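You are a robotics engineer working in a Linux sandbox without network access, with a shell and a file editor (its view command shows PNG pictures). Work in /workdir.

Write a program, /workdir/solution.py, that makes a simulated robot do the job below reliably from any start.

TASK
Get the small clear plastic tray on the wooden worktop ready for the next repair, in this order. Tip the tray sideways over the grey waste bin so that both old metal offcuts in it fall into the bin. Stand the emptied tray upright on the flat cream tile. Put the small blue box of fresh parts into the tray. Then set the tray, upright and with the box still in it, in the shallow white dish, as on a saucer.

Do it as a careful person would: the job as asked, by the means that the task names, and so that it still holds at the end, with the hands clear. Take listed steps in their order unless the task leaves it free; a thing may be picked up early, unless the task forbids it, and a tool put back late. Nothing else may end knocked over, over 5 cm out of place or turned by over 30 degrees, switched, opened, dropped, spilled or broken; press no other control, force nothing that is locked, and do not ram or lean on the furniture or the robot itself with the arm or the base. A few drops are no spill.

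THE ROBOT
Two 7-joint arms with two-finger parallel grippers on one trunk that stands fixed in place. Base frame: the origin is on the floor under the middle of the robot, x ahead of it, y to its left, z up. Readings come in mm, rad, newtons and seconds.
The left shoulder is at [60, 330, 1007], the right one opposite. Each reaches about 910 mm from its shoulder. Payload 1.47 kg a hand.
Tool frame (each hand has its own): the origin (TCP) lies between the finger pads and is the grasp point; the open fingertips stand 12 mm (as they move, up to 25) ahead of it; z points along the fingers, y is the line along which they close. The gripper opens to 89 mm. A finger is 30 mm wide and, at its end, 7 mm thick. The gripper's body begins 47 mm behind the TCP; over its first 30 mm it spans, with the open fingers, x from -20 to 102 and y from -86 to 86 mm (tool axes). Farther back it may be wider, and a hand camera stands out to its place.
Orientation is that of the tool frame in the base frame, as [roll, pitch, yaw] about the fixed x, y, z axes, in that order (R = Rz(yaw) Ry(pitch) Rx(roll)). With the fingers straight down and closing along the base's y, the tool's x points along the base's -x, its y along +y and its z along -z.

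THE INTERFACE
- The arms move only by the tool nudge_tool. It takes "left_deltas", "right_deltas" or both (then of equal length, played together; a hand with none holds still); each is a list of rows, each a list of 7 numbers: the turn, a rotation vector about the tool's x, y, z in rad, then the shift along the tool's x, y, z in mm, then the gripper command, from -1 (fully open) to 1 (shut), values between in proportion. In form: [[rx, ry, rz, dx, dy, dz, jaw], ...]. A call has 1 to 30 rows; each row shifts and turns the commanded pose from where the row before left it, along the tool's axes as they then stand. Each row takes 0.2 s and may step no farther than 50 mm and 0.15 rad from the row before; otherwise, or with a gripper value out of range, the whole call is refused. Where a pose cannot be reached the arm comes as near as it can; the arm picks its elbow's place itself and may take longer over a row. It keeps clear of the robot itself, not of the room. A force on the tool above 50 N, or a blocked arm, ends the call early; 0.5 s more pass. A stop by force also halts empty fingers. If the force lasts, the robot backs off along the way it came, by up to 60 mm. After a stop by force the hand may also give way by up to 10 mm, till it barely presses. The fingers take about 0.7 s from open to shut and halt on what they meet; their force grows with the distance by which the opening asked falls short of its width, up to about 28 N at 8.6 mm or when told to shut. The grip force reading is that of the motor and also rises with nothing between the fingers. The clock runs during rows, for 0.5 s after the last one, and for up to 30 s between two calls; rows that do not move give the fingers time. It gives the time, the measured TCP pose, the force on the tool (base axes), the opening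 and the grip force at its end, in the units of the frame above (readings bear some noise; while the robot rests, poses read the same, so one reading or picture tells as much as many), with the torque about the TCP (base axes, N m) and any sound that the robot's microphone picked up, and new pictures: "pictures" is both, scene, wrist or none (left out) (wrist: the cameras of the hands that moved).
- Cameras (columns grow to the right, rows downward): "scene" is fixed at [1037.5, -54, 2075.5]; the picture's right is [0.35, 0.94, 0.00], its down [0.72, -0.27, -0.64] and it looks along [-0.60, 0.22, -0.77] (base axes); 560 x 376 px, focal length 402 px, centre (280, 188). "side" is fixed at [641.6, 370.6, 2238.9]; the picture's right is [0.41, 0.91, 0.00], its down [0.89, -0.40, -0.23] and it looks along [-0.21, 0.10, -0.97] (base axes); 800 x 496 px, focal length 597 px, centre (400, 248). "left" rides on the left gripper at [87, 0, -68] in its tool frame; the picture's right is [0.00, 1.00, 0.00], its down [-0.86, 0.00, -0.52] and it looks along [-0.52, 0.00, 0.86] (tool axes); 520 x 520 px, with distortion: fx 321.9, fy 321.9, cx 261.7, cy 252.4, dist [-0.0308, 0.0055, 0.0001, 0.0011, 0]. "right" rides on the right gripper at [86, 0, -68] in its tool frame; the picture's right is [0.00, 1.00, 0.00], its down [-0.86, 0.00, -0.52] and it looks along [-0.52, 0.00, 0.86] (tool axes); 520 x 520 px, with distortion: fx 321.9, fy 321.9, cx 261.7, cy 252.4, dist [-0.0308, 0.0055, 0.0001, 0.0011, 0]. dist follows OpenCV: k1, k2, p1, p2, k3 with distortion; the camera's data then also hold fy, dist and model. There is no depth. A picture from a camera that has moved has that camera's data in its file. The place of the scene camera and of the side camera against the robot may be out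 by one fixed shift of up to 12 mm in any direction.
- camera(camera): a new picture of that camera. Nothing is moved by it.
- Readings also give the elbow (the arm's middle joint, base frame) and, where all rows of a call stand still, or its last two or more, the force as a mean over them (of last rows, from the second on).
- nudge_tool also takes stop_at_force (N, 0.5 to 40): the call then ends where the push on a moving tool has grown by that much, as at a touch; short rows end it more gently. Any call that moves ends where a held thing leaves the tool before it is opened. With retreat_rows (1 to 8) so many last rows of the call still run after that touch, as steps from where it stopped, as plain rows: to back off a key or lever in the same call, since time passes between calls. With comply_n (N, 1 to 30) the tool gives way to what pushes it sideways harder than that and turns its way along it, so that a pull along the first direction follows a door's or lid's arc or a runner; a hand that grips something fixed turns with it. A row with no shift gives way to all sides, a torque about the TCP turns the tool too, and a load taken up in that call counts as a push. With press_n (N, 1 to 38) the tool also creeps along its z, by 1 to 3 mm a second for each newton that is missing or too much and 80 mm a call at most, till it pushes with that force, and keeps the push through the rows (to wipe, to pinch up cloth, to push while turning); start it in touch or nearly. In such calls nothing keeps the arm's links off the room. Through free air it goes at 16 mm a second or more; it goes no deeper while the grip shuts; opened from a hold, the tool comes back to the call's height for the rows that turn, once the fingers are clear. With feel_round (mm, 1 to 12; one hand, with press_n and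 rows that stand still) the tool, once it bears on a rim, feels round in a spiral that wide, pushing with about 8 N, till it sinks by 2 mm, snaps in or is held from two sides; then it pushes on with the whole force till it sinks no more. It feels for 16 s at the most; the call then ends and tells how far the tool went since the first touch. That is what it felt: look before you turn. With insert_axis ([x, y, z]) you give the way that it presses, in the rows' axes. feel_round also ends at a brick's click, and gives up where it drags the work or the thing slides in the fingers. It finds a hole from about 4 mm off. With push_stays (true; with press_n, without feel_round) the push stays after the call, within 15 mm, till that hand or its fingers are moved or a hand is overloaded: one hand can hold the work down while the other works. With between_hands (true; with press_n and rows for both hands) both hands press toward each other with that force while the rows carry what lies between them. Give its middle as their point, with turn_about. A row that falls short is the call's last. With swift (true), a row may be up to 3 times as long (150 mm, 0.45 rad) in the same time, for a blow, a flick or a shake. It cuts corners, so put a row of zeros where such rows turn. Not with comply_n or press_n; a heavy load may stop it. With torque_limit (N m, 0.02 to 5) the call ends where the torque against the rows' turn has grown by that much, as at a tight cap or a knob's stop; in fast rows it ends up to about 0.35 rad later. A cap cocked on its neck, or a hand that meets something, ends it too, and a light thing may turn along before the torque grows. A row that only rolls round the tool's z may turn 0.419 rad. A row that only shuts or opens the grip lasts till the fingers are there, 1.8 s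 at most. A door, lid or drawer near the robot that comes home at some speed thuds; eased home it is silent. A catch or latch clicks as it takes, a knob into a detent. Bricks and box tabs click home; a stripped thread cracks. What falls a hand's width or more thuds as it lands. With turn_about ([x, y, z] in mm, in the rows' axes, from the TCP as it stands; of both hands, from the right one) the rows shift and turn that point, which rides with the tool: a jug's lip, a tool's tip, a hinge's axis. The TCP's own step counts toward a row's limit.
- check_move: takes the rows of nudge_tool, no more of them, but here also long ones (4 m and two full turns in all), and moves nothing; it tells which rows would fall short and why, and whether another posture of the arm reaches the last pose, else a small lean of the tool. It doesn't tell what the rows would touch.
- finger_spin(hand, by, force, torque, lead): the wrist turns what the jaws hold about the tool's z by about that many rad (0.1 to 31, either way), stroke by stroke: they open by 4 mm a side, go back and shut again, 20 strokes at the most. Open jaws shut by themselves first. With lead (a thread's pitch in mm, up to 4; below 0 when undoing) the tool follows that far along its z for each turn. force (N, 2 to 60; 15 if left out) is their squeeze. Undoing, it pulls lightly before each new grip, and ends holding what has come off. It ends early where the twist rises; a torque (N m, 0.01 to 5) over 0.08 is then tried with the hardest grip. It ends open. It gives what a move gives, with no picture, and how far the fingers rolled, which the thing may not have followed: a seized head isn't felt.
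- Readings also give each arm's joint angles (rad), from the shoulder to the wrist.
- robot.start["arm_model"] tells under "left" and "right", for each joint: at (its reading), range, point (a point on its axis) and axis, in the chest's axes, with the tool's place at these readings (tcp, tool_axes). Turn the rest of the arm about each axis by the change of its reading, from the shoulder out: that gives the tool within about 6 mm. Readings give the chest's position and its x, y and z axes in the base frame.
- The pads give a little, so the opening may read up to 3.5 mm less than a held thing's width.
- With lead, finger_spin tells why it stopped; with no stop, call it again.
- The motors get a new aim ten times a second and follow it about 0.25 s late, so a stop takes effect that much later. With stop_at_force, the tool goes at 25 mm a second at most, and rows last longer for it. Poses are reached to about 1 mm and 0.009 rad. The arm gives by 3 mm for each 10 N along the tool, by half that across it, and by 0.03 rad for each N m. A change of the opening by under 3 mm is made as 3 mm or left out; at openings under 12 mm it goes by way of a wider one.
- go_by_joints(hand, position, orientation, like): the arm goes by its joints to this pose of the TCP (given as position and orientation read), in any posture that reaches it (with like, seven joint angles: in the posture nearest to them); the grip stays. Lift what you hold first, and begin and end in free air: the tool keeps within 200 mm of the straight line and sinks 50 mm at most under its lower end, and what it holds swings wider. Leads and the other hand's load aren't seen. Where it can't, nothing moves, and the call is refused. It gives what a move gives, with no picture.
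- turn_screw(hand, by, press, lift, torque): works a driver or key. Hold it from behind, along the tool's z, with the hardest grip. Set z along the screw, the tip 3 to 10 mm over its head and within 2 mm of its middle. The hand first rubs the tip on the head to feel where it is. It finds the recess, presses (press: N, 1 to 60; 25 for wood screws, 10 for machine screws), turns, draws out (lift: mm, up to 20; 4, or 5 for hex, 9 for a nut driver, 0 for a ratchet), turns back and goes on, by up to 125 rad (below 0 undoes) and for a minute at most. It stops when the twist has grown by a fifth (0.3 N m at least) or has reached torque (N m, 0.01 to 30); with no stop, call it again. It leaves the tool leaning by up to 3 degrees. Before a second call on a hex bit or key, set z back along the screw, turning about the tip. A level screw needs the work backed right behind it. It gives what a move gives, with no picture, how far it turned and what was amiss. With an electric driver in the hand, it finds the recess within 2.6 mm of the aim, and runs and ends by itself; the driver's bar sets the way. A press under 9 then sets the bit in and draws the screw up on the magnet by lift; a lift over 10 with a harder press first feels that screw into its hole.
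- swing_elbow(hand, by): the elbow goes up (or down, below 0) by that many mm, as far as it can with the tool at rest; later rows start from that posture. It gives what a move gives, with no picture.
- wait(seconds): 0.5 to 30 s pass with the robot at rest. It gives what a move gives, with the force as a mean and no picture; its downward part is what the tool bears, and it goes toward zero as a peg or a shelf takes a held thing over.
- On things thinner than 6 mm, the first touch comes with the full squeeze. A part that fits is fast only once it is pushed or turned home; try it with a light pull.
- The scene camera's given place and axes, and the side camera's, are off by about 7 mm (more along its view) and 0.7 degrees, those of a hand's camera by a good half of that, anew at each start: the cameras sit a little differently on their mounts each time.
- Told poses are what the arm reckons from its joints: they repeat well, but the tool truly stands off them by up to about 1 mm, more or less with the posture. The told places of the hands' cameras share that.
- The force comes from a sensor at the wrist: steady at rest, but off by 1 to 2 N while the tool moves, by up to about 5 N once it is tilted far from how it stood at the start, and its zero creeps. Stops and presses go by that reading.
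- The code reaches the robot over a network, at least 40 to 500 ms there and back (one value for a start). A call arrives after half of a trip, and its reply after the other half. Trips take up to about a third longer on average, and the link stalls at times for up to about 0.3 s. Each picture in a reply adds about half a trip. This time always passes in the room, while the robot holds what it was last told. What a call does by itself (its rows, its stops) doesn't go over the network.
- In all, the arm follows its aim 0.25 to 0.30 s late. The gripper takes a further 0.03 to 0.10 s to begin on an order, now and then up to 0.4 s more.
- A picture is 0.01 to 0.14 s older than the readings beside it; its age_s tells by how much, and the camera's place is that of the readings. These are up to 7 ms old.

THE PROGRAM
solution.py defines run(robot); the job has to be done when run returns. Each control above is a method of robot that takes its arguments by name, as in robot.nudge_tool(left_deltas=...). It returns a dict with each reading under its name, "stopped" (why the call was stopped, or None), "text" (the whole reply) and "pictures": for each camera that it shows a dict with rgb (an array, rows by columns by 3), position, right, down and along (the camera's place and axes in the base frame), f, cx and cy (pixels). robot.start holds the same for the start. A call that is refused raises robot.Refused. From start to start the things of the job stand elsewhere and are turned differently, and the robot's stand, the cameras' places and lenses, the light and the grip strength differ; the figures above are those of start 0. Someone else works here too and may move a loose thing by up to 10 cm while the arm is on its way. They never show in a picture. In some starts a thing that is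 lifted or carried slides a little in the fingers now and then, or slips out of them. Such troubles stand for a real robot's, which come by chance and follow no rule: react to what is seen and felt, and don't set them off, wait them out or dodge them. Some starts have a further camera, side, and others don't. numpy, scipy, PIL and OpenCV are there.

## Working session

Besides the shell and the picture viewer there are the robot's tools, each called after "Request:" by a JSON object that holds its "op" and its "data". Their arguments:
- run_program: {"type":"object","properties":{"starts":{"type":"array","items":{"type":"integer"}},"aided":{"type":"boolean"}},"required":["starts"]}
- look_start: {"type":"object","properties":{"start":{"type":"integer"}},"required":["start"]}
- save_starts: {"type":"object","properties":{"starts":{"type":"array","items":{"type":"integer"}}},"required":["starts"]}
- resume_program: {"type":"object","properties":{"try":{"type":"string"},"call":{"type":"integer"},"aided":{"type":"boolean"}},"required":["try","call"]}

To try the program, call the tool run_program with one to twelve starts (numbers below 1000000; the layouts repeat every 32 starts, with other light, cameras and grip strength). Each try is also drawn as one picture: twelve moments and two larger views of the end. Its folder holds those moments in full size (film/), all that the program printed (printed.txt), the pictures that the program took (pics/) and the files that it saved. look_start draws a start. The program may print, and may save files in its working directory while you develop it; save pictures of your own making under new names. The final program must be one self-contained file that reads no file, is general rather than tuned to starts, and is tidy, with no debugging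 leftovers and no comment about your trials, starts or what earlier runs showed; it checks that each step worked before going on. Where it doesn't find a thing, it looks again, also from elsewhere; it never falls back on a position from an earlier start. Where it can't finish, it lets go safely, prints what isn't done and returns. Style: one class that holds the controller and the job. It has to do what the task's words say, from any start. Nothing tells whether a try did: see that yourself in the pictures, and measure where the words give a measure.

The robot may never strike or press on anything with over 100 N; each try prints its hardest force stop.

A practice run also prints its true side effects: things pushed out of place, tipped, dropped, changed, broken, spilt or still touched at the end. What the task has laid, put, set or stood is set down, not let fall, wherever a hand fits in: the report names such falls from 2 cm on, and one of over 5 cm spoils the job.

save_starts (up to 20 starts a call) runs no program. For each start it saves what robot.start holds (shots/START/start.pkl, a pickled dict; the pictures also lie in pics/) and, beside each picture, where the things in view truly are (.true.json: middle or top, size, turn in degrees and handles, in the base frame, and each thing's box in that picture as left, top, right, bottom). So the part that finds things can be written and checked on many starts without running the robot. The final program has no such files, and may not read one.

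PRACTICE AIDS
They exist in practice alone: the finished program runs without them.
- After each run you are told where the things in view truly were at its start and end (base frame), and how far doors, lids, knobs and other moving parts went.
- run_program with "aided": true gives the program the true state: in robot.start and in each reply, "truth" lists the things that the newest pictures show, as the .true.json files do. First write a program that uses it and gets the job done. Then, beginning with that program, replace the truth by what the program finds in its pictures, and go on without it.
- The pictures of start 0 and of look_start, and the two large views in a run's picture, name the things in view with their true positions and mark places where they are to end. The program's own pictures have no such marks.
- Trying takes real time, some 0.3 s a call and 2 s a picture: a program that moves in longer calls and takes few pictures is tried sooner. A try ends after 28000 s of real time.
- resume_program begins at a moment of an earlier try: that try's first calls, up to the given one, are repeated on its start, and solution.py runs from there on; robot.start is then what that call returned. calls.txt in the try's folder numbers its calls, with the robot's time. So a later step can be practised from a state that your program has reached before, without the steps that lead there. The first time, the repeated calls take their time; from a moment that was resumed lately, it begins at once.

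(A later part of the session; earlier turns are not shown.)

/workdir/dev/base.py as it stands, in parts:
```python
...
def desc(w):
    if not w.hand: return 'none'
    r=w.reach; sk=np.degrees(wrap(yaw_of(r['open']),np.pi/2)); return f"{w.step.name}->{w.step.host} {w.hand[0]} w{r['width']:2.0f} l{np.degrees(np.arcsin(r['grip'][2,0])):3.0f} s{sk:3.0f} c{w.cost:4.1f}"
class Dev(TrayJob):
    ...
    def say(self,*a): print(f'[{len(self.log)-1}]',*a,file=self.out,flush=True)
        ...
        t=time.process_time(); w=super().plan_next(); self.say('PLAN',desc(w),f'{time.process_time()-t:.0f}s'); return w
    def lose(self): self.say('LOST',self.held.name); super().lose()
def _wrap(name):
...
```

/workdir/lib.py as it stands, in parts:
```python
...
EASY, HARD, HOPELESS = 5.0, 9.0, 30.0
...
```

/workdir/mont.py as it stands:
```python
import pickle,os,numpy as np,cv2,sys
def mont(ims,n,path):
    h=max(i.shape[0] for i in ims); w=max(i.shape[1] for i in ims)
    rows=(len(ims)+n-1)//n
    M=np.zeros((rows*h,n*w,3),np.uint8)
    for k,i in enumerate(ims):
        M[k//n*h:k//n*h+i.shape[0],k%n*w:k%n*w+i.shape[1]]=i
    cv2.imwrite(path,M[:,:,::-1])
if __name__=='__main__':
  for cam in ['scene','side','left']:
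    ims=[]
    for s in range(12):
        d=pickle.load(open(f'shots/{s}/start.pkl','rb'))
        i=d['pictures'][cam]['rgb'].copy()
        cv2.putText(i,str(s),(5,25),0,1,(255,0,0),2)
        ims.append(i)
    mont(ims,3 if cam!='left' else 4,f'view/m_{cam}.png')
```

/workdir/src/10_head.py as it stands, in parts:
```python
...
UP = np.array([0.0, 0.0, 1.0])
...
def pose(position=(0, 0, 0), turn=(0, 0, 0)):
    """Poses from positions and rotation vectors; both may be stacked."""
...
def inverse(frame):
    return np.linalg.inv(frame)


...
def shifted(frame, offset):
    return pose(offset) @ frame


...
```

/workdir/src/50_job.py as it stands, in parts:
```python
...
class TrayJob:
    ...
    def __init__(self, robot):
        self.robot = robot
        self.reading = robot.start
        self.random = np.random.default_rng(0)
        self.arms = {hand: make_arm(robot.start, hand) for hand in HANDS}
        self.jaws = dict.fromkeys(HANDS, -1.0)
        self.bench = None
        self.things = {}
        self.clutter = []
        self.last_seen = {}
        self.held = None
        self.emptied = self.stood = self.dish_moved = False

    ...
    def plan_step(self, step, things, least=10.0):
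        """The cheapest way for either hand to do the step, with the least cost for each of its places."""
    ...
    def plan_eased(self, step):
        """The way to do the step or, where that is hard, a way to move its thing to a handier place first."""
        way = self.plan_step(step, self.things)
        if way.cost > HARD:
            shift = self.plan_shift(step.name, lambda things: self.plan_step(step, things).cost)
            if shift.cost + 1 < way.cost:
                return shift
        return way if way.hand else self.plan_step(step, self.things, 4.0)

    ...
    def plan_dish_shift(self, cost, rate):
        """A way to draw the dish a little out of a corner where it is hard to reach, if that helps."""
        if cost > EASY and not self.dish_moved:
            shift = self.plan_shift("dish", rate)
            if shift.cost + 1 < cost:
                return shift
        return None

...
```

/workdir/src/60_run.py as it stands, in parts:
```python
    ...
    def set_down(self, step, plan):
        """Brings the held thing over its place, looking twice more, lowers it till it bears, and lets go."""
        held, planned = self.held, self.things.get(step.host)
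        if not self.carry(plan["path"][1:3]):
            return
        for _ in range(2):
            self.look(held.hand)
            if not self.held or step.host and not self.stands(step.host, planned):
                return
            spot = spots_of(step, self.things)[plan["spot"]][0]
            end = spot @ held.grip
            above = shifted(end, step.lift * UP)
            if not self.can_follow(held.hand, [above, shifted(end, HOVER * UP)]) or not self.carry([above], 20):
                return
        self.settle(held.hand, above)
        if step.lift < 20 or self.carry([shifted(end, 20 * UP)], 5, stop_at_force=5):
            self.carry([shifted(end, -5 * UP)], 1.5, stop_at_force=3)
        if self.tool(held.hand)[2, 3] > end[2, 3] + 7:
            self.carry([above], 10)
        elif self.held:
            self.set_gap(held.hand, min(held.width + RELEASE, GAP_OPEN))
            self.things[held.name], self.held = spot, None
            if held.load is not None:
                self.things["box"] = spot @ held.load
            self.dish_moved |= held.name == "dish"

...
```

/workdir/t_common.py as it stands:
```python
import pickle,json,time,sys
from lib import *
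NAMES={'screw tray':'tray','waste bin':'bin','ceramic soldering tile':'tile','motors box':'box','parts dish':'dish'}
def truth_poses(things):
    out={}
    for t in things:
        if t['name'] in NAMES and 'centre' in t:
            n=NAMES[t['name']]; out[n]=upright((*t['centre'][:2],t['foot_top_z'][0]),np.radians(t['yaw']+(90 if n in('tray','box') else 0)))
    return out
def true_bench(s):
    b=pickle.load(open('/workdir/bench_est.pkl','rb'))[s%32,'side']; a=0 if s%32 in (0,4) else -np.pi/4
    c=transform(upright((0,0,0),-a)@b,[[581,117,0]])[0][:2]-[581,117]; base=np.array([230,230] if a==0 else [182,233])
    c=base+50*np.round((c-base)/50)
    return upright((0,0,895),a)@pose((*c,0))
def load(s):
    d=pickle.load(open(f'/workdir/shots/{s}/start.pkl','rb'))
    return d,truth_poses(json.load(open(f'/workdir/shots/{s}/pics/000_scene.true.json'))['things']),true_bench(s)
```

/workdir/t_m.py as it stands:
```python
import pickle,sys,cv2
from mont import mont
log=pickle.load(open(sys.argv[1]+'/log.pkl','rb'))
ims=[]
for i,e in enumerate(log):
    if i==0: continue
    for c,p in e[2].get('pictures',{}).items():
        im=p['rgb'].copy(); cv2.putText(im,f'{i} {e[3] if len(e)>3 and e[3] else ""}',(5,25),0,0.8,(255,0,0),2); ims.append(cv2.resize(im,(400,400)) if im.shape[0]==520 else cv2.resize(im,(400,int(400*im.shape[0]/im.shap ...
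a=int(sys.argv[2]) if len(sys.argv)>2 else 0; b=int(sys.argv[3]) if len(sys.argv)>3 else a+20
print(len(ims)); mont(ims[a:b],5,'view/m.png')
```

View /workdir/runs/009_start0/film.png

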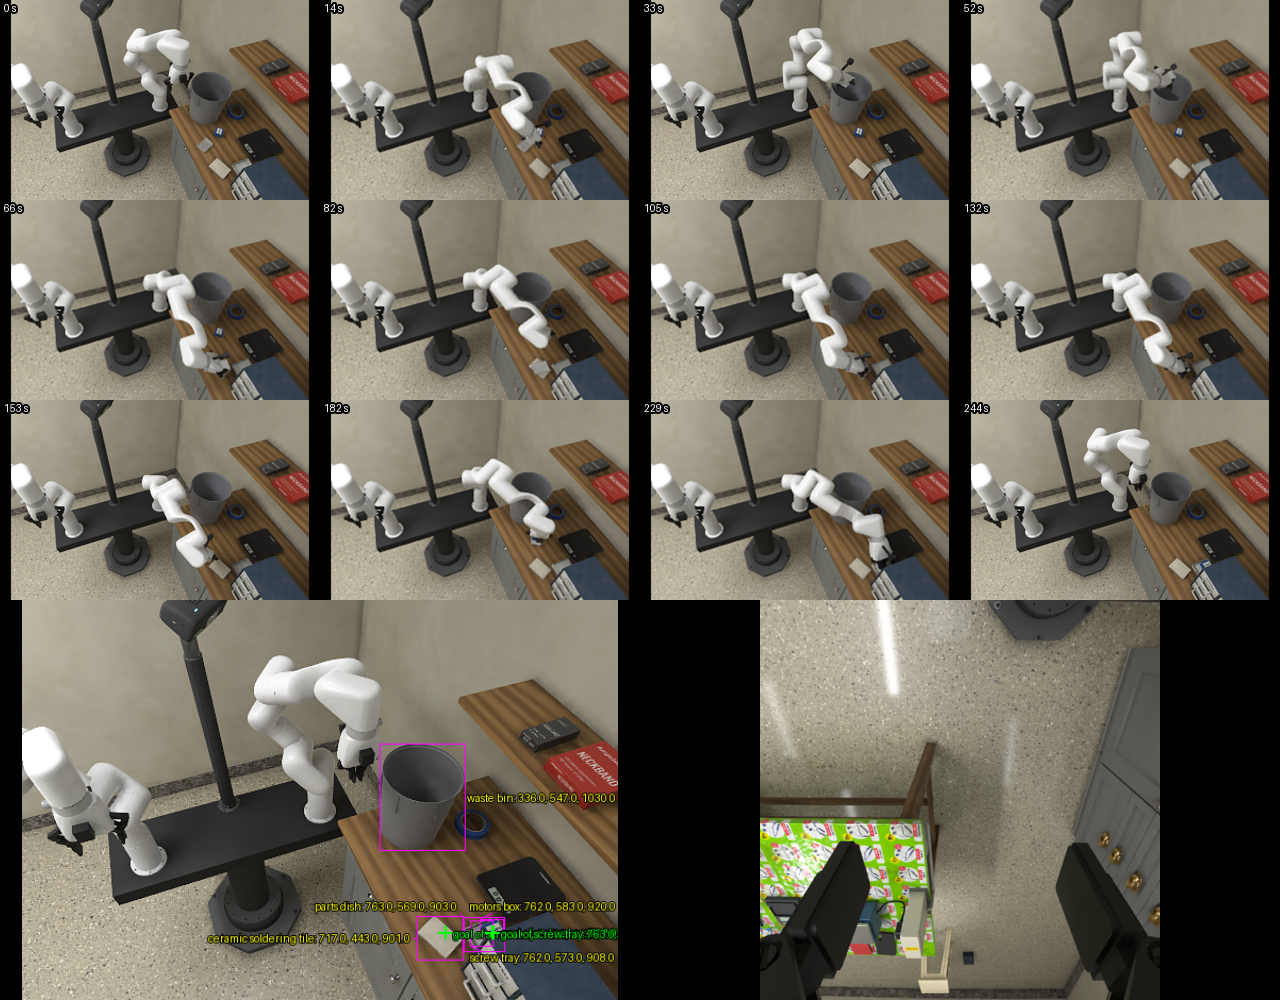

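```bash
cd /workdir; cat > t_dbg.py <<'E'
from t_common import *
for r in ('009_start3','009_start0'):
    log=pickle.load(open(f'runs/{r}/log.pkl','rb'))
    for i,e in enumerate(log):
        if e[3] and e[3]['phase'] in('pour',) or 28<i<34:
            t=e[2].get('truth',[])
            print(r,i,e[0],e[1].get('camera'),[(x['name'][-6:],x['centre'],x['tilt']) for x in t if 'centre' in x and x['name'] in('metal offcut','screw tray','waste bin')])
E
python t_dbg.py; cat runs/009_start0/printed.txt; python t_m.py runs/009_start0 0 15
```

```text
009_start3 20 nudge_tool None [('w tray', [515.0, 51.0, 1217.0], 0), ('te bin', [508.0, 85.0, 1030.0], 0), ('offcut', [511.0, 36.0, 1213.0], 0), ('offcut', [518.0, 66.0, 1213.0], 0)]
009_start3 21 camera scene [('w tray', [515.0, 51.0, 1217.0], 0), ('te bin', [508.0, 85.0, 1030.0], 0), ('offcut', [511.0, 37.0, 1213.0], 0), ('offcut', [517.0, 66.0, 1214.0], 0)]
009_start3 22 camera right [('w tray', [515.0, 51.0, 1217.0], 0), ('te bin', [508.0, 85.0, 1030.0], 0), ('offcut', [511.0, 37.0, 1213.0], 0), ('offcut', [517.0, 66.0, 1213.0], 0)]
009_start3 23 nudge_tool None [('w tray', [481.0, 85.0, 1287.0], 122), ('te bin', [508.0, 85.0, 1030.0], 0), ('offcut', [475.0, 34.0, 900.0], 180), ('offcut', [442.0, 85.0, 900.0], 90)]
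009_start3 24 nudge_tool None [('w tray', [477.0, 88.0, 1292.0], 128), ('te bin', [508.0, 85.0, 1030.0], 0), ('offcut', [475.0, 34.0, 900.0], 180), ('offcut', [442.0, 85.0, 900.0], 90)]
009_start3 25 wait None [('w tray', [477.0, 87.0, 1291.0], 128), ('te bin', [508.0, 85.0, 1030.0], 0), ('offcut', [475.0, 34.0, 900.0], 180), ('offcut', [442.0, 85.0, 900.0], 90)]
009_start3 26 camera scene [('w tray', [477.0, 87.0, 1291.0], 128), ('te bin', [508.0, 85.0, 1030.0], 0), ('offcut', [475.0, 34.0, 900.0], 180), ('offcut', [442.0, 85.0, 900.0], 90)]
009_start3 27 camera right [('w tray', [477.0, 87.0, 1291.0], 128), ('te bin', [508.0, 85.0, 1030.0], 0)]
009_start3 28 nudge_tool None [('w tray', [516.0, 51.0, 1217.0], 0), ('te bin', [508.0, 85.0, 1030.0], 0)]
009_start3 29 camera scene [('w tray', [516.0, 51.0, 1217.0], 0), ('te bin', [508.0, 85.0, 1030.0], 0)]
009_start3 30 camera right [('w tray', [516.0, 51.0, 1216.0], 0), ('te bin', [508.0, 85.0, 1030.0], 0)]
009_start3 31 nudge_tool None [('w tray', [675.0, -318.0, 1031.0], 1), ('te bin', [508.0, 85.0, 1030.0], 0)]
009_start3 32 camera right [('w tray', [675.0, -318.0, 1031.0], 1), ('te bin', [508.0, 85.0, 1030.0], 0)]
009_start3 33 nudge_tool None [('w tray', [720.0, -248.0, 953.0], 4), ('te bin', [508.0, 85.0, 1030.0], 0)]
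009_start0 18 nudge_tool None [('w tray', [329.0, 506.0, 1216.0], 1), ('te bin', [336.0, 547.0, 1030.0], 0), ('offcut', [322.0, 520.0, 1213.0], 1), ('offcut', [335.0, 492.0, 1212.0], 1)]
009_start0 19 camera scene [('w tray', [329.0, 506.0, 1216.0], 1), ('te bin', [336.0, 547.0, 1030.0], 0), ('offcut', [322.0, 519.0, 1213.0], 1), ('offcut', [335.0, 492.0, 1213.0], 1)]
009_start0 20 camera left [('w tray', [329.0, 506.0, 1216.0], 1), ('te bin', [336.0, 547.0, 1030.0], 0), ('offcut', [322.0, 519.0, 1213.0], 1), ('offcut', [335.0, 492.0, 1213.0], 1)]
009_start0 21 nudge_tool None [('w tray', [330.0, 522.0, 1330.0], 104), ('te bin', [336.0, 547.0, 1030.0], 0), ('offcut', [317.0, 522.0, 1306.0], 104), ('offcut', [301.0, 505.0, 1308.0], 104)]
009_start0 22 nudge_tool None [('w tray', [346.0, 525.0, 1368.0], 127), ('te bin', [336.0, 547.0, 1030.0], 0), ('offcut', [412.0, 506.0, 900.0], 0), ('offcut', [379.0, 478.0, 900.0], 90)]
009_start0 23 wait None [('w tray', [346.0, 525.0, 1368.0], 127), ('te bin', [336.0, 547.0, 1030.0], 0), ('offcut', [412.0, 506.0, 900.0], 0), ('offcut', [379.0, 478.0, 900.0], 90)]
009_start0 24 camera scene [('w tray', [346.0, 525.0, 1368.0], 127), ('te bin', [336.0, 547.0, 1030.0], 0), ('offcut', [412.0, 506.0, 900.0], 0), ('offcut', [379.0, 478.0, 900.0], 90)]
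009_start0 25 camera left [('w tray', [346.0, 525.0, 1368.0], 127), ('te bin', [336.0, 547.0, 1030.0], 0)]
009_start0 26 nudge_tool None [('w tray', [324.0, 508.0, 1238.0], 24), ('te bin', [336.0, 547.0, 1030.0], 0)]
009_start0 27 nudge_tool None [('w tray', [329.0, 506.0, 1217.0], 0), ('te bin', [336.0, 547.0, 1030.0], 0)]
009_start0 28 camera scene [('w tray', [329.0, 506.0, 1217.0], 0), ('te bin', [336.0, 547.0, 1030.0], 0)]
009_start0 29 camera left [('w tray', [329.0, 506.0, 1217.0], 0), ('te bin', [336.0, 547.0, 1030.0], 0)]
009_start0 30 nudge_tool None [('w tray', [705.0, 361.0, 1031.0], 1), ('te bin', [336.0, 547.0, 1030.0], 0)]
009_start0 31 camera left [('w tray', [705.0, 361.0, 1031.0], 1), ('te bin', [336.0, 547.0, 1030.0], 0)]
009_start0 32 nudge_tool None [('w tray', [717.0, 443.0, 958.0], 1), ('te bin', [336.0, 547.0, 1030.0], 0)]
009_start0 33 camera left [('w tray', [717.0, 443.0, 959.0], 1), ('te bin', [336.0, 547.0, 1030.0], 0)]
The job is done.
43
```

View /workdir/view/m.png

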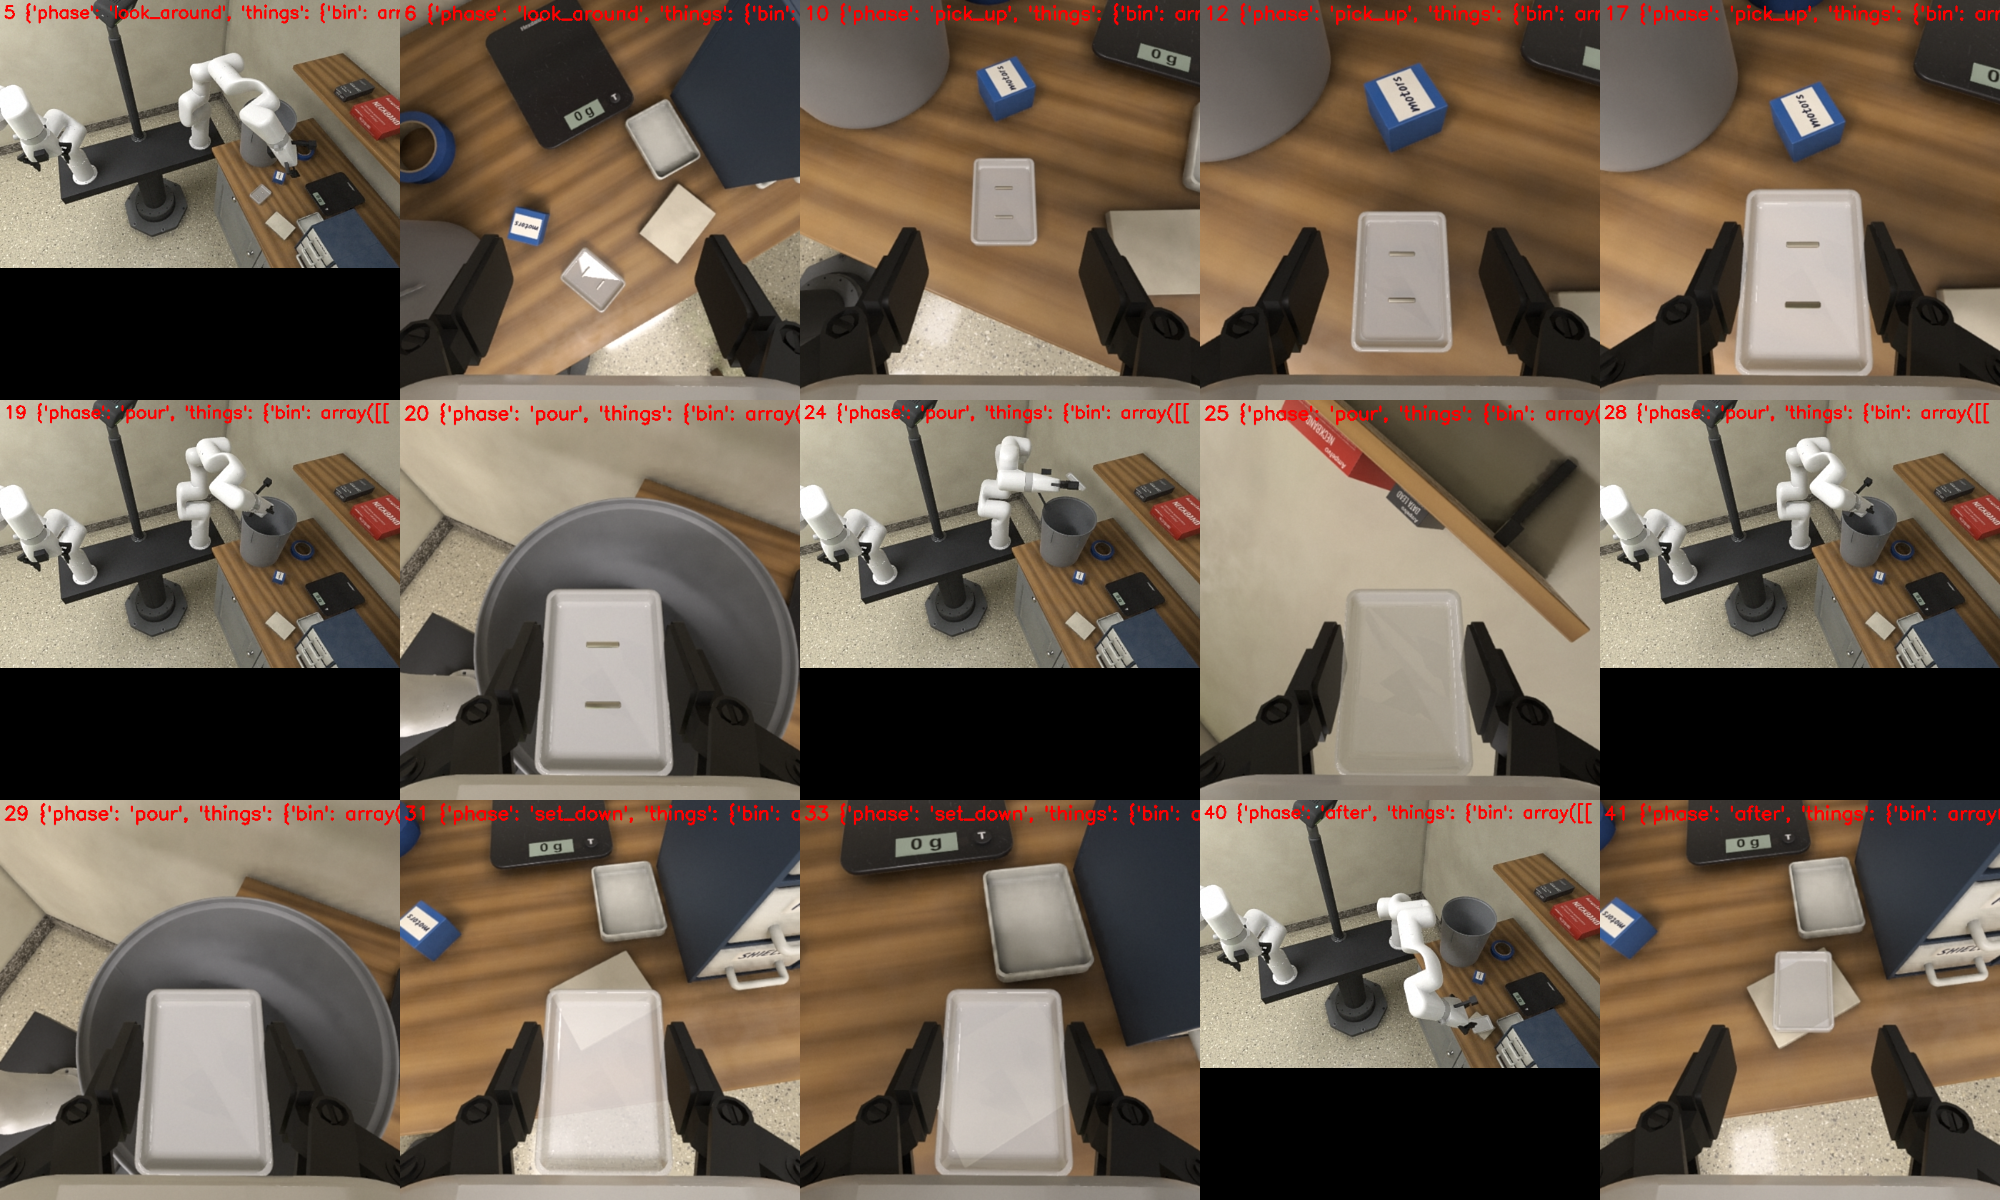

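```bash
cd /workdir; head -30 runs/009_start3/calls.txt | cut -c1-150; python - <<'E'
import pickle,numpy as np
log=pickle.load(open('runs/009_start3/log.pkl','rb'))
rows=[log[23][1]['right_deltas'],log[24][1]['right_deltas']]
open('solution.py','w').write(f'''
import numpy as np
from scipy.spatial.transform import Rotation
ROWS={rows}
def run(robot):
    r=robot.wait(seconds=0.5)
    up=Rotation.from_euler('xyz',r['right_orientation']).as_matrix()[2]
    robot.nudge_tool(right_deltas=[[0,0,0,*(up*20).tolist(),1]]*4)
    for rows in ROWS: r=robot.nudge_tool(right_deltas=rows); print(r['right_position'],r['text'][-30:])
    r=robot.wait(seconds=1)
    print([t for t in robot.camera(camera='scene')['truth'] if 'offcut' in t['name']])
''')
E
```

```text
1 2.4 s nudge_tool
2 4.1 s go_by_joints
3 5.9 s go_by_joints
4 7.7 s go_by_joints
5 9.4 s go_by_joints
6 9.5 s camera
7 9.7 s camera
8 15.1 s nudge_tool
9 16.9 s go_by_joints
10 18.7 s go_by_joints
11 20.4 s go_by_joints
12 20.6 s camera
13 22.5 s nudge_tool
14 22.6 s camera
15 23.7 s nudge_tool
16 26.3 s nudge_tool
17 28.1 s nudge_tool
18 30.1 s nudge_tool
19 30.2 s camera
20 36.5 s nudge_tool
21 36.6 s camera
22 36.8 s camera
23 43.4 s nudge_tool
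24 44.5 s nudge_tool
25 46.1 s wait
26 46.2 s camera
27 46.3 s camera
28 52.8 s nudge_tool
29 52.9 s camera
30 53.1 s camera
```

Request:
{"op": "resume_program", "data": {"try": "009_start3", "call": 22, "aided": true}}

```text
start 3: the program ran to its end; ended at 49 s after 6 calls; force stops 0; side effects: screw tray tipped; screw tray is still touched; picture: runs/010_start3/film.png
truly, at the start (base frame, mm): screw tray middle [631.0, -161.0, 904.0], turned 176.0 degrees; waste bin middle [508.0, 85.0, 1030.0], turned -53.0 degrees; ceramic soldering tile middle [721.0, -248.0, 901.0], turned -123.0 degrees; motors box middle [735.0, -42.0, 912.0], turned 100.0 degrees; screw tray top [631.0, -161.0, 899.0], turned 176.0 degrees; parts dish middle [818.0, -134.0, 903.0], turned 68.0 degrees; cable box middle [831.0, 244.0, 1337.0], turned -42.0 degrees
truly, at the end (base frame, mm): screw tray middle [477.0, 88.0, 1371.0], turned -78.0 degrees; waste bin middle [508.0, 85.0, 1030.0], turned -53.0 degrees; ceramic soldering tile middle [721.0, -248.0, 901.0], turned -123.0 degrees; motors box middle [735.0, -42.0, 912.0], turned 100.0 degrees; screw tray top [481.0, 87.0, 1374.0], turned -78.0 degrees; parts dish middle [818.0, -134.0, 903.0], turned 68.0 degrees; cable box middle [831.0, 244.0, 1337.0], turned -42.0 degrees
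truly, parts that move: cameras drawer slides from 0 (shut) to 130 (open) mm: 0 at the start, 0 to 0 on the way, 0 at the end; motors drawer slides from 0 (shut) to 130 (open) mm: 0 at the start, 0 to 0 on the way, 0 at the end; shields drawer slides from 0 (shut) to 130 (open) mm: 0 at the start, 0 to 0 on the way, 0 at the end; kitchen scale tare button slides from 0 (shut) to 2 (open) mm: -0 at the start, -0 to -0 on the way, -0 at the end; boards drawer slides from 0 (shut) to 130 (open) mm: 0 at the start, 0 to 0 on the way, 0 at the end; picks drawer slides from 0 (shut) to 130 (open) mm: 0 at the start, 0 to 0 on the way, 0 at the end; grey cupboard drawer slides from 0 (shut) to 475 (open) mm: 0 at the start, 0 to 0 on the way, 0 at the end; tested drawer slides from 0 (shut) to 130 (open) mm: 0 at the start, 0 to 0 on the way, 0 at the end
[464.7, 90.3, 1358.7] , [0.0, 0.0, 1.0]]
heard: thud
[461.7, 92.8, 1360.5] 0, 1.0, 0.0], [0.0, 0.0, 1.0]]
[{'name': 'metal offcut', 'centre': [420.0, 87.0, 900.0], 'size': [18.0, 3.0, 3.0], 'yaw': 116.0, 'tilt': 180, 'foot_top_z': [899.0, 902.0]}, {'name': 'metal offcut', 'centre': [517.0, 140.0, 900.0], 'size': [18.0, 3.0, 3.0], 'yaw': -178.0, 'tilt': 0, 'foot_top_z': [899.0, 902.0]}]
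```

```bash
cd /workdir; cat > t_replay.py <<'E'
import pickle,numpy as np,sys
run,h,dz,*calls=sys.argv[1:]
log=pickle.load(open(f'runs/{run}/log.pkl','rb'))
rows=[r for c in calls for r in log[int(c)][1][h+'_deltas']]
open('solution.py','w').write(f'''
import numpy as np
from scipy.spatial.transform import Rotation
ROWS={rows}
def run(robot):
    r=robot.wait(seconds=0.5)
    up=Rotation.from_euler('xyz',r['{h}_orientation']).as_matrix()[2]
    robot.nudge_tool({h}_deltas=[[0,0,0,*(up*{dz}/4).tolist(),1]]*4)
    for i in range(0,len(ROWS),30):
        r=robot.nudge_tool({h}_deltas=ROWS[i:i+30]); print(r['{h}_position'],r['stopped'],r['text'][-30:].split('\\n')[-1])
    r=robot.wait(seconds=1)
    print([t['centre'] for t in robot.camera(camera='scene')['truth'] if 'offcut' in t['name']])
''')
E
python t_replay.py 009_start0 left 0 21 22
```

```text
(no output)
```

Request:
{"op": "resume_program", "data": {"try": "009_start0", "call": 20, "aided": true}}

```text
start 0: the program ran to its end; ended at 48 s after 6 calls; force stops 0; side effects: screw tray tipped; screw tray is still touched; solder offcut was dropped, not set down; solder offcut was dropped, not set down; picture: runs/011_start0/film.png
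truly, at the start (base frame, mm): screw tray middle [559.0, 433.0, 904.0], turned 21.0 degrees; waste bin middle [336.0, 547.0, 1030.0], turned 87.0 degrees; ceramic soldering tile middle [717.0, 443.0, 901.0], turned 22.0 degrees; motors box middle [515.0, 553.0, 912.0], turned 137.0 degrees; screw tray top [559.0, 433.0, 899.0], turned 21.0 degrees; parts dish middle [763.0, 570.0, 903.0], turned 90.0 degrees
truly, at the end (base frame, mm): screw tray middle [346.0, 525.0, 1368.0], turned 154.0 degrees; waste bin middle [336.0, 547.0, 1030.0], turned 87.0 degrees; metal offcut middle [382.0, 481.0, 900.0], turned 80.0 degrees; metal offcut middle [260.0, 552.0, 900.0], turned 64.0 degrees; ceramic soldering tile middle [717.0, 443.0, 901.0], turned 22.0 degrees; motors box middle [515.0, 553.0, 912.0], turned 137.0 degrees; screw tray top [345.0, 528.0, 1371.0], turned 154.0 degrees; parts dish middle [763.0, 570.0, 903.0], turned 90.0 degrees; cable box middle [465.0, 810.0, 1337.0], turned 3.0 degrees; earphone box middle [620.0, 810.0, 1342.0], turned 0.0 degrees
truly, parts that move: cameras drawer slides from 0 (shut) to 130 (open) mm: 0 at the start, 0 to 0 on the way, 0 at the end; kitchen scale tare button slides from 0 (shut) to 2 (open) mm: -0 at the start, -0 to -0 on the way, -0 at the end; motors drawer slides from 0 (shut) to 130 (open) mm: 0 at the start, 0 to 0 on the way, 0 at the end; shields drawer slides from 0 (shut) to 130 (open) mm: 0 at the start, 0 to 0 on the way, 0 at the end; grey cupboard drawer slides from 0 (shut) to 475 (open) mm: 0 at the start, 0 to 0 on the way, 0 at the end; picks drawer slides from 0 (shut) to 130 (open) mm: 0 at the start, 0 to 0 on the way, 0 at the end; tested drawer slides from 0 (shut) to 130 (open) mm: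 0 at the start, 0 to 0 on the way, 0 at the end
[342.7, 506.2, 1324.7] None 0, 1.0, 0.0], [0.0, 0.0, 1.0]]
[347.2, 507.1, 1356.4] None heard: thud, thud
[[382.0, 481.0, 900.0], [260.0, 552.0, 900.0]]
```

```bash
cd /workdir
python - <<'E'
p='/workdir/src/50_job.py'; s=open(p).read()
s=s.replace('''        way = self.plan_step(step, self.things)
        if way.cost > HARD:
            shift =''','''        way = self.plan_step(step, self.things)
        for _ in range(3):
            if way.cost > HARD:
                way = min(way, self.plan_step(step, self.things), key=lambda way: way.cost)
        if way.cost > (2 * HARD if self.shifted[-1:] == [step.name] else HARD):
            shift =''')
s=s.replace('self.emptied = self.stood = self.dish_moved = False','self.emptied = self.stood = False\n        self.shifted = []').replace('not self.dish_moved','"dish" not in self.shifted')
open(p,'w').write(s)
p='/workdir/src/60_run.py'; s=open(p).read()
s=s.replace('self.dish_moved |= held.name == "dish"','self.shifted.append(None if step.host else held.name)')
open(p,'w').write(s)
p='/workdir/dev/base.py'; s=open(p).read()
s=s.replace('''    def lose(self)''','''    def plan_dish_shift(self,cost,rate):
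        w=super().plan_dish_shift(cost,rate); self.say(f'dish cost {cost:.1f}',w and desc(w)); return w
    def plan_carry(self,step):
        p=super().plan_carry(step)
        if p is None: self.say('NO CARRY')
        elif 'full' in p:
            t=p['full']@inverse(self.held.grip); self.say(f"  pour c{p['cost']:.1f} tray at",((t@pose((0,0,9)))[:3,3]-self.things['bin'][:3,3]-270*UP).round(),'down in tray',(-t[2,:3]).round(2),'tool z',p['full'][:3,2].round(2))
        return p
    def lose(self)''')
open(p,'w').write(s)
E
sh build.sh aid
```

```text
(no output)
```

Request:
{"op": "run_program", "data": {"starts": [1,2,4,5,6,8], "aided": true}}

```text
start 1: the program ran to its end; ended at 148 s after 101 calls; force stops 0; side effects: screw tray is still touched; picture: runs/012_start1/film.png
truly, at the start (base frame, mm): screw tray middle [764.0, -35.0, 904.0], turned -85.0 degrees; waste bin middle [535.0, 11.0, 1030.0], turned -137.0 degrees; metal offcut middle [779.0, -33.0, 900.0], turned -85.0 degrees; ceramic soldering tile middle [767.0, -269.0, 901.0], turned -106.0 degrees; motors box middle [666.0, -161.0, 912.0], turned 46.0 degrees; screw tray top [764.0, -35.0, 899.0], turned -85.0 degrees; parts dish middle [876.0, -141.0, 903.0], turned 45.0 degrees; cable box middle [831.0, 244.0, 1337.0], turned -42.0 degrees
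truly, at the end (base frame, mm): screw tray middle [767.0, -268.0, 979.0], turned 165.0 degrees; waste bin middle [535.0, 11.0, 1030.0], turned -137.0 degrees; metal offcut middle [539.0, 52.0, 900.0], turned -154.0 degrees; metal offcut middle [792.0, -237.0, 976.0], turned 167.0 degrees; ceramic soldering tile middle [767.0, -269.0, 901.0], turned -106.0 degrees; motors box middle [763.0, -278.0, 991.0], turned -15.0 degrees; screw tray top [767.0, -268.0, 974.0], turned 165.0 degrees; parts dish middle [852.0, -113.0, 903.0], turned 27.0 degrees; motors drawer middle [928.0, -246.0, 997.0], slid to 0.0 (shut 0.0, open 130.0); cameras drawer middle [928.0, -246.0, 1072.0], slid to 0.0 (shut 0.0, open 130.0); shields drawer middle [928.0, -246.0, 922.0], slid to 0.0 (shut 0.0, open 130.0); picks drawer middle [1016.0, -334.0, 997.0], slid to 0.0 (shut 0.0, open 130.0); boards drawer middle [1016.0, -334.0, 1072.0], slid to 0.0 (shut 0.0, open 130.0); tested drawer middle [1016.0, -334.0, 922.0], slid to 0.0 (shut 0.0, open 130.0); kitchen scale tare button middle [918.0, -49.0, 914.0], slid to -0.0 (shut 0.0, open 2.0); ports drawer middle [1104.0, -423.0, 997.0], slid to 0.0 (shut 0.0, open 130.0)
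truly, parts that move: cameras drawer slides from 0 (shut) to 130 (open) mm: 0 at the start, 0 to 0 on the way, 0 at the end; motors drawer slides from 0 (shut) to 130 (open) mm: 0 at the start, 0 to 0 on the way, 0 at the end; kitchen scale tare button slides from 0 (shut) to 2 (open) mm: -0 at the start, -0 to -0 on the way, -0 at the end; shields drawer slides from 0 (shut) to 130 (open) mm: 0 at the start, 0 to 0 on the way, 0 at the end; boards drawer slides from 0 (shut) to 130 (open) mm: 0 at the start, 0 to 0 on the way, 0 at the end; picks drawer slides from 0 (shut) to 130 (open) mm: 0 at the start, 0 to 0 on the way, 0 at the end; tested drawer slides from 0 (shut) to 130 (open) mm: 0 at the start, 0 to 0 on the way, 0 at the end; grey cupboard drawer slides from 0 (shut) to 475 (open) mm: 0 at the start, 0 to 0 on the way, 0 at the end
Stopped: no place to set the tray down
Not done: put the box into the tray; set the tray in the dish

start 2: the program ran to its end; ended at 208 s after 119 calls; force stops 0; side effects: none; picture: runs/012_start2/film.png
truly, at the start (base frame, mm): screw tray middle [906.0, -142.0, 904.0], turned 64.0 degrees; waste bin middle [518.0, 39.0, 1030.0], turned 55.0 degrees; ceramic soldering tile middle [799.0, -307.0, 901.0], turned 67.0 degrees; motors box middle [627.0, -139.0, 912.0], turned 153.0 degrees; screw tray top [906.0, -142.0, 899.0], turned 64.0 degrees; parts dish middle [789.0, -52.0, 903.0], turned -35.0 degrees; masking tape middle [731.0, 259.0, 907.0], turned 45.0 degrees
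truly, at the end (base frame, mm): screw tray middle [786.0, -50.0, 908.0], turned -125.0 degrees; waste bin middle [518.0, 39.0, 1030.0], turned 55.0 degrees; ceramic soldering tile middle [799.0, -307.0, 901.0], turned 67.0 degrees; motors box middle [780.0, -43.0, 920.0], turned -126.0 degrees; screw tray top [786.0, -50.0, 903.0], turned -125.0 degrees; parts dish middle [789.0, -52.0, 903.0], turned -35.0 degrees; masking tape middle [731.0, 259.0, 907.0], turned 45.0 degrees
truly, parts that move: cameras drawer slides from 0 (shut) to 130 (open) mm: 0 at the start, 0 to 0 on the way, 0 at the end; kitchen scale tare button slides from 0 (shut) to 2 (open) mm: -0 at the start, -0 to -0 on the way, -0 at the end; motors drawer slides from 0 (shut) to 130 (open) mm: 0 at the start, 0 to 0 on the way, 0 at the end; shields drawer slides from 0 (shut) to 130 (open) mm: 0 at the start, 0 to 0 on the way, 0 at the end; boards drawer slides from 0 (shut) to 130 (open) mm: 0 at the start, 0 to 0 on the way, 0 at the end; picks drawer slides from 0 (shut) to 130 (open) mm: 0 at the start, 0 to 0 on the way, 0 at the end; tested drawer slides from 0 (shut) to 130 (open) mm: 0 at the start, 0 to 0 on the way, 0 at the end; grey cupboard drawer slides from 0 (shut) to 475 (open) mm: 0 at the start, 0 to 0 on the way, 0 at the end
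The job is done.

start 4: the program ran to its end; ended at 242 s after 127 calls; force stops 0; side effects: parts dish was pushed out of place; screw tray is still touched; parts dish is still touched; picture: runs/012_start4/film.png
truly, at the start (base frame, mm): screw tray middle [610.0, 439.0, 904.0], turned -92.0 degrees; waste bin middle [385.0, 457.0, 1030.0], turned -174.0 degrees; ceramic soldering tile middle [692.0, 282.0, 901.0], turned 40.0 degrees; motors box middle [565.0, 516.0, 912.0], turned -119.0 degrees; screw tray top [610.0, 439.0, 899.0], turned -92.0 degrees; parts dish middle [739.0, 431.0, 903.0], turned -138.0 degrees; cable box middle [465.0, 710.0, 1337.0], turned 3.0 degrees
truly, at the end (base frame, mm): screw tray middle [338.0, 330.0, 1206.0], turned 90.0 degrees; waste bin middle [348.0, 464.0, 1030.0], turned 174.0 degrees; ceramic soldering tile middle [692.0, 282.0, 901.0], turned 40.0 degrees; motors box middle [318.0, 326.0, 1208.0], turned -90.0 degrees; screw tray top [340.0, 330.0, 1202.0], turned 90.0 degrees; parts dish middle [348.0, 330.0, 1208.0], turned 0.0 degrees; cable box middle [465.0, 710.0, 1337.0], turned 3.0 degrees
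truly, parts that move: cameras drawer slides from 0 (shut) to 130 (open) mm: 0 at the start, 0 to 0 on the way, 0 at the end; motors drawer slides from 0 (shut) to 130 (open) mm: 0 at the start, 0 to 0 on the way, 0 at the end; kitchen scale tare button slides from 0 (shut) to 2 (open) mm: -0 at the start, -0 to -0 on the way, -0 at the end; shields drawer slides from 0 (shut) to 130 (open) mm: 0 at the start, 0 to 0 on the way, 0 at the end; boards drawer slides from 0 (shut) to 130 (open) mm: 0 at the start, 0 to 0 on the way, 0 at the end; grey cupboard drawer slides from 0 (shut) to 475 (open) mm: 0 at the start, 0 to 0 on the way, 0 at the end; picks drawer slides from 0 (shut) to 130 (open) mm: 0 at the start, 0 to 0 on the way, 0 at the end; tested drawer slides from 0 (shut) to 130 (open) mm: 0 at the start, 0 to 0 on the way, 0 at the end
The job is done.

start 5: the program ran to its end; ended at 162 s after 102 calls; force stops 0; side effects: screw tray tipped; parts dish tipped; boxed motors tipped; parts dish was pushed out of place; screw tray is still touched; parts dish is still touched; picture: runs/012_start5/film.png
truly, at the start (base frame, mm): screw tray middle [751.0, -249.0, 904.0], turned -31.0 degrees; waste bin middle [540.0, 96.0, 1030.0], turned 45.0 degrees; ceramic soldering tile middle [642.0, -184.0, 901.0], turned 178.0 degrees; motors box middle [664.0, -47.0, 912.0], turned -83.0 degrees; screw tray top [751.0, -249.0, 899.0], turned -31.0 degrees; parts dish middle [863.0, -193.0, 903.0], turned -25.0 degrees; masking tape middle [724.0, 266.0, 907.0], turned 45.0 degrees
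truly, at the end (base frame, mm): screw tray middle [346.0, -330.0, 1213.0], turned 90.0 degrees; waste bin middle [540.0, 96.0, 1030.0], turned 45.0 degrees; ceramic soldering tile middle [642.0, -184.0, 901.0], turned 178.0 degrees; motors box middle [326.0, -334.0, 1212.0], turned 90.0 degrees; screw tray top [349.0, -330.0, 1209.0], turned 90.0 degrees; parts dish middle [349.0, -330.0, 1210.0], turned 180.0 degrees; masking tape middle [724.0, 266.0, 907.0], turned 45.0 degrees
truly, parts that move: cameras drawer slides from 0 (shut) to 130 (open) mm: 0 at the start, 0 to 0 on the way, 0 at the end; motors drawer slides from 0 (shut) to 130 (open) mm: 0 at the start, 0 to 0 on the way, 0 at the end; kitchen scale tare button slides from 0 (shut) to 2 (open) mm: -0 at the start, -0 to -0 on the way, -0 at the end; shields drawer slides from 0 (shut) to 130 (open) mm: 0 at the start, 0 to 0 on the way, 0 at the end; boards drawer slides from 0 (shut) to 130 (open) mm: 0 at the start, 0 to 0 on the way, 0 at the end; picks drawer slides from 0 (shut) to 130 (open) mm: 0 at the start, 0 to 0 on the way, 0 at the end; grey cupboard drawer slides from 0 (shut) to 475 (open) mm: 0 at the start, 0 to 0 on the way, 0 at the end; tested drawer slides from 0 (shut) to 130 (open) mm: 0 at the start, 0 to 0 on the way, 0 at the end
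The job is done.

start 6: the program ran to its end; ended at 113 s after 58 calls; force stops 0; side effects: screw tray tipped; screw tray was dropped, not set down; solder offcut was dropped, not set down; solder offcut was dropped, not set down; picture: runs/012_start6/film.png
truly, at the start (base frame, mm): screw tray middle [670.0, -146.0, 904.0], turned -32.0 degrees; waste bin middle [538.0, 108.0, 1030.0], turned -155.0 degrees; ceramic soldering tile middle [726.0, -245.0, 901.0], turned -155.0 degrees; motors box middle [798.0, -35.0, 912.0], turned -29.0 degrees; screw tray top [670.0, -146.0, 899.0], turned -32.0 degrees; parts dish middle [867.0, -132.0, 903.0], turned 45.0 degrees; cable box middle [831.0, 244.0, 1337.0], turned -42.0 degrees
truly, at the end (base frame, mm): screw tray middle [4.0, -350.0, 30.0], turned 87.0 degrees; waste bin middle [538.0, 108.0, 1030.0], turned -155.0 degrees; ceramic soldering tile middle [726.0, -245.0, 901.0], turned -155.0 degrees; motors box middle [798.0, -35.0, 912.0], turned -29.0 degrees; screw tray top [5.0, -355.0, 30.0], turned 87.0 degrees; parts dish middle [846.0, -116.0, 903.0], turned 26.0 degrees; cable box middle [831.0, 244.0, 1337.0], turned -42.0 degrees
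truly, parts that move: cameras drawer slides from 0 (shut) to 130 (open) mm: 0 at the start, 0 to 0 on the way, 0 at the end; motors drawer slides from 0 (shut) to 130 (open) mm: 0 at the start, 0 to 0 on the way, 0 at the end; kitchen scale tare button slides from 0 (shut) to 2 (open) mm: -0 at the start, -0 to -0 on the way, -0 at the end; boards drawer slides from 0 (shut) to 130 (open) mm: 0 at the start, 0 to 0 on the way, 0 at the end; shields drawer slides from 0 (shut) to 130 (open) mm: 0 at the start, 0 to 0 on the way, 0 at the end; picks drawer slides from 0 (shut) to 130 (open) mm: 0 at the start, 0 to 0 on the way, 0 at the end; tested drawer slides from 0 (shut) to 130 (open) mm: 0 at the start, 0 to 0 on the way, 0 at the end; grey cupboard drawer slides from 0 (shut) to 475 (open) mm: 0 at the start, 0 to 0 on the way, 0 at the end
Not done: stand the tray on the tile; put the box into the tray; set the tray in the dish

start 8: the program ran to its end; ended at 166 s after 71 calls; force stops 0; side effects: none; picture: runs/012_start8/film.png
truly, at the start (base frame, mm): screw tray middle [645.0, -139.0, 904.0], turned 31.0 degrees; waste bin middle [523.0, 25.0, 1030.0], turned 34.0 degrees; ceramic soldering tile middle [698.0, -320.0, 901.0], turned 45.0 degrees; motors box middle [904.0, -167.0, 912.0], turned 30.0 degrees; screw tray top [645.0, -139.0, 899.0], turned 31.0 degrees; parts dish middle [786.0, -201.0, 903.0], turned -138.0 degrees
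truly, at the end (base frame, mm): screw tray middle [699.0, -320.0, 916.0], turned -45.0 degrees; waste bin middle [523.0, 25.0, 1030.0], turned 34.0 degrees; ceramic soldering tile middle [698.0, -320.0, 901.0], turned 45.0 degrees; motors box middle [692.0, -328.0, 928.0], turned 45.0 degrees; screw tray top [699.0, -320.0, 911.0], turned -45.0 degrees; parts dish middle [786.0, -201.0, 903.0], turned -138.0 degrees
truly, parts that move: cameras drawer slides from 0 (shut) to 130 (open) mm: 0 at the start, 0 to 0 on the way, 0 at the end; kitchen scale tare button slides from 0 (shut) to 2 (open) mm: -0 at the start, -0 to -0 on the way, -0 at the end; motors drawer slides from 0 (shut) to 130 (open) mm: 0 at the start, 0 to 0 on the way, 0 at the end; shields drawer slides from 0 (shut) to 130 (open) mm: 0 at the start, 0 to 0 on the way, 0 at the end; grey cupboard drawer slides from 0 (shut) to 475 (open) mm: 0 at the start, 0 to 0 on the way, 0 at the end; boards drawer slides from 0 (shut) to 130 (open) mm: 0 at the start, 0 to 0 on the way, 0 at the end; picks drawer slides from 0 (shut) to 130 (open) mm: 0 at the start, 0 to 0 on the way, 0 at the end; tested drawer slides from 0 (shut) to 130 (open) mm: 0 at the start, 0 to 0 on the way, 0 at the end
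Not done: put the box into the tray; set the tray in the dish
```

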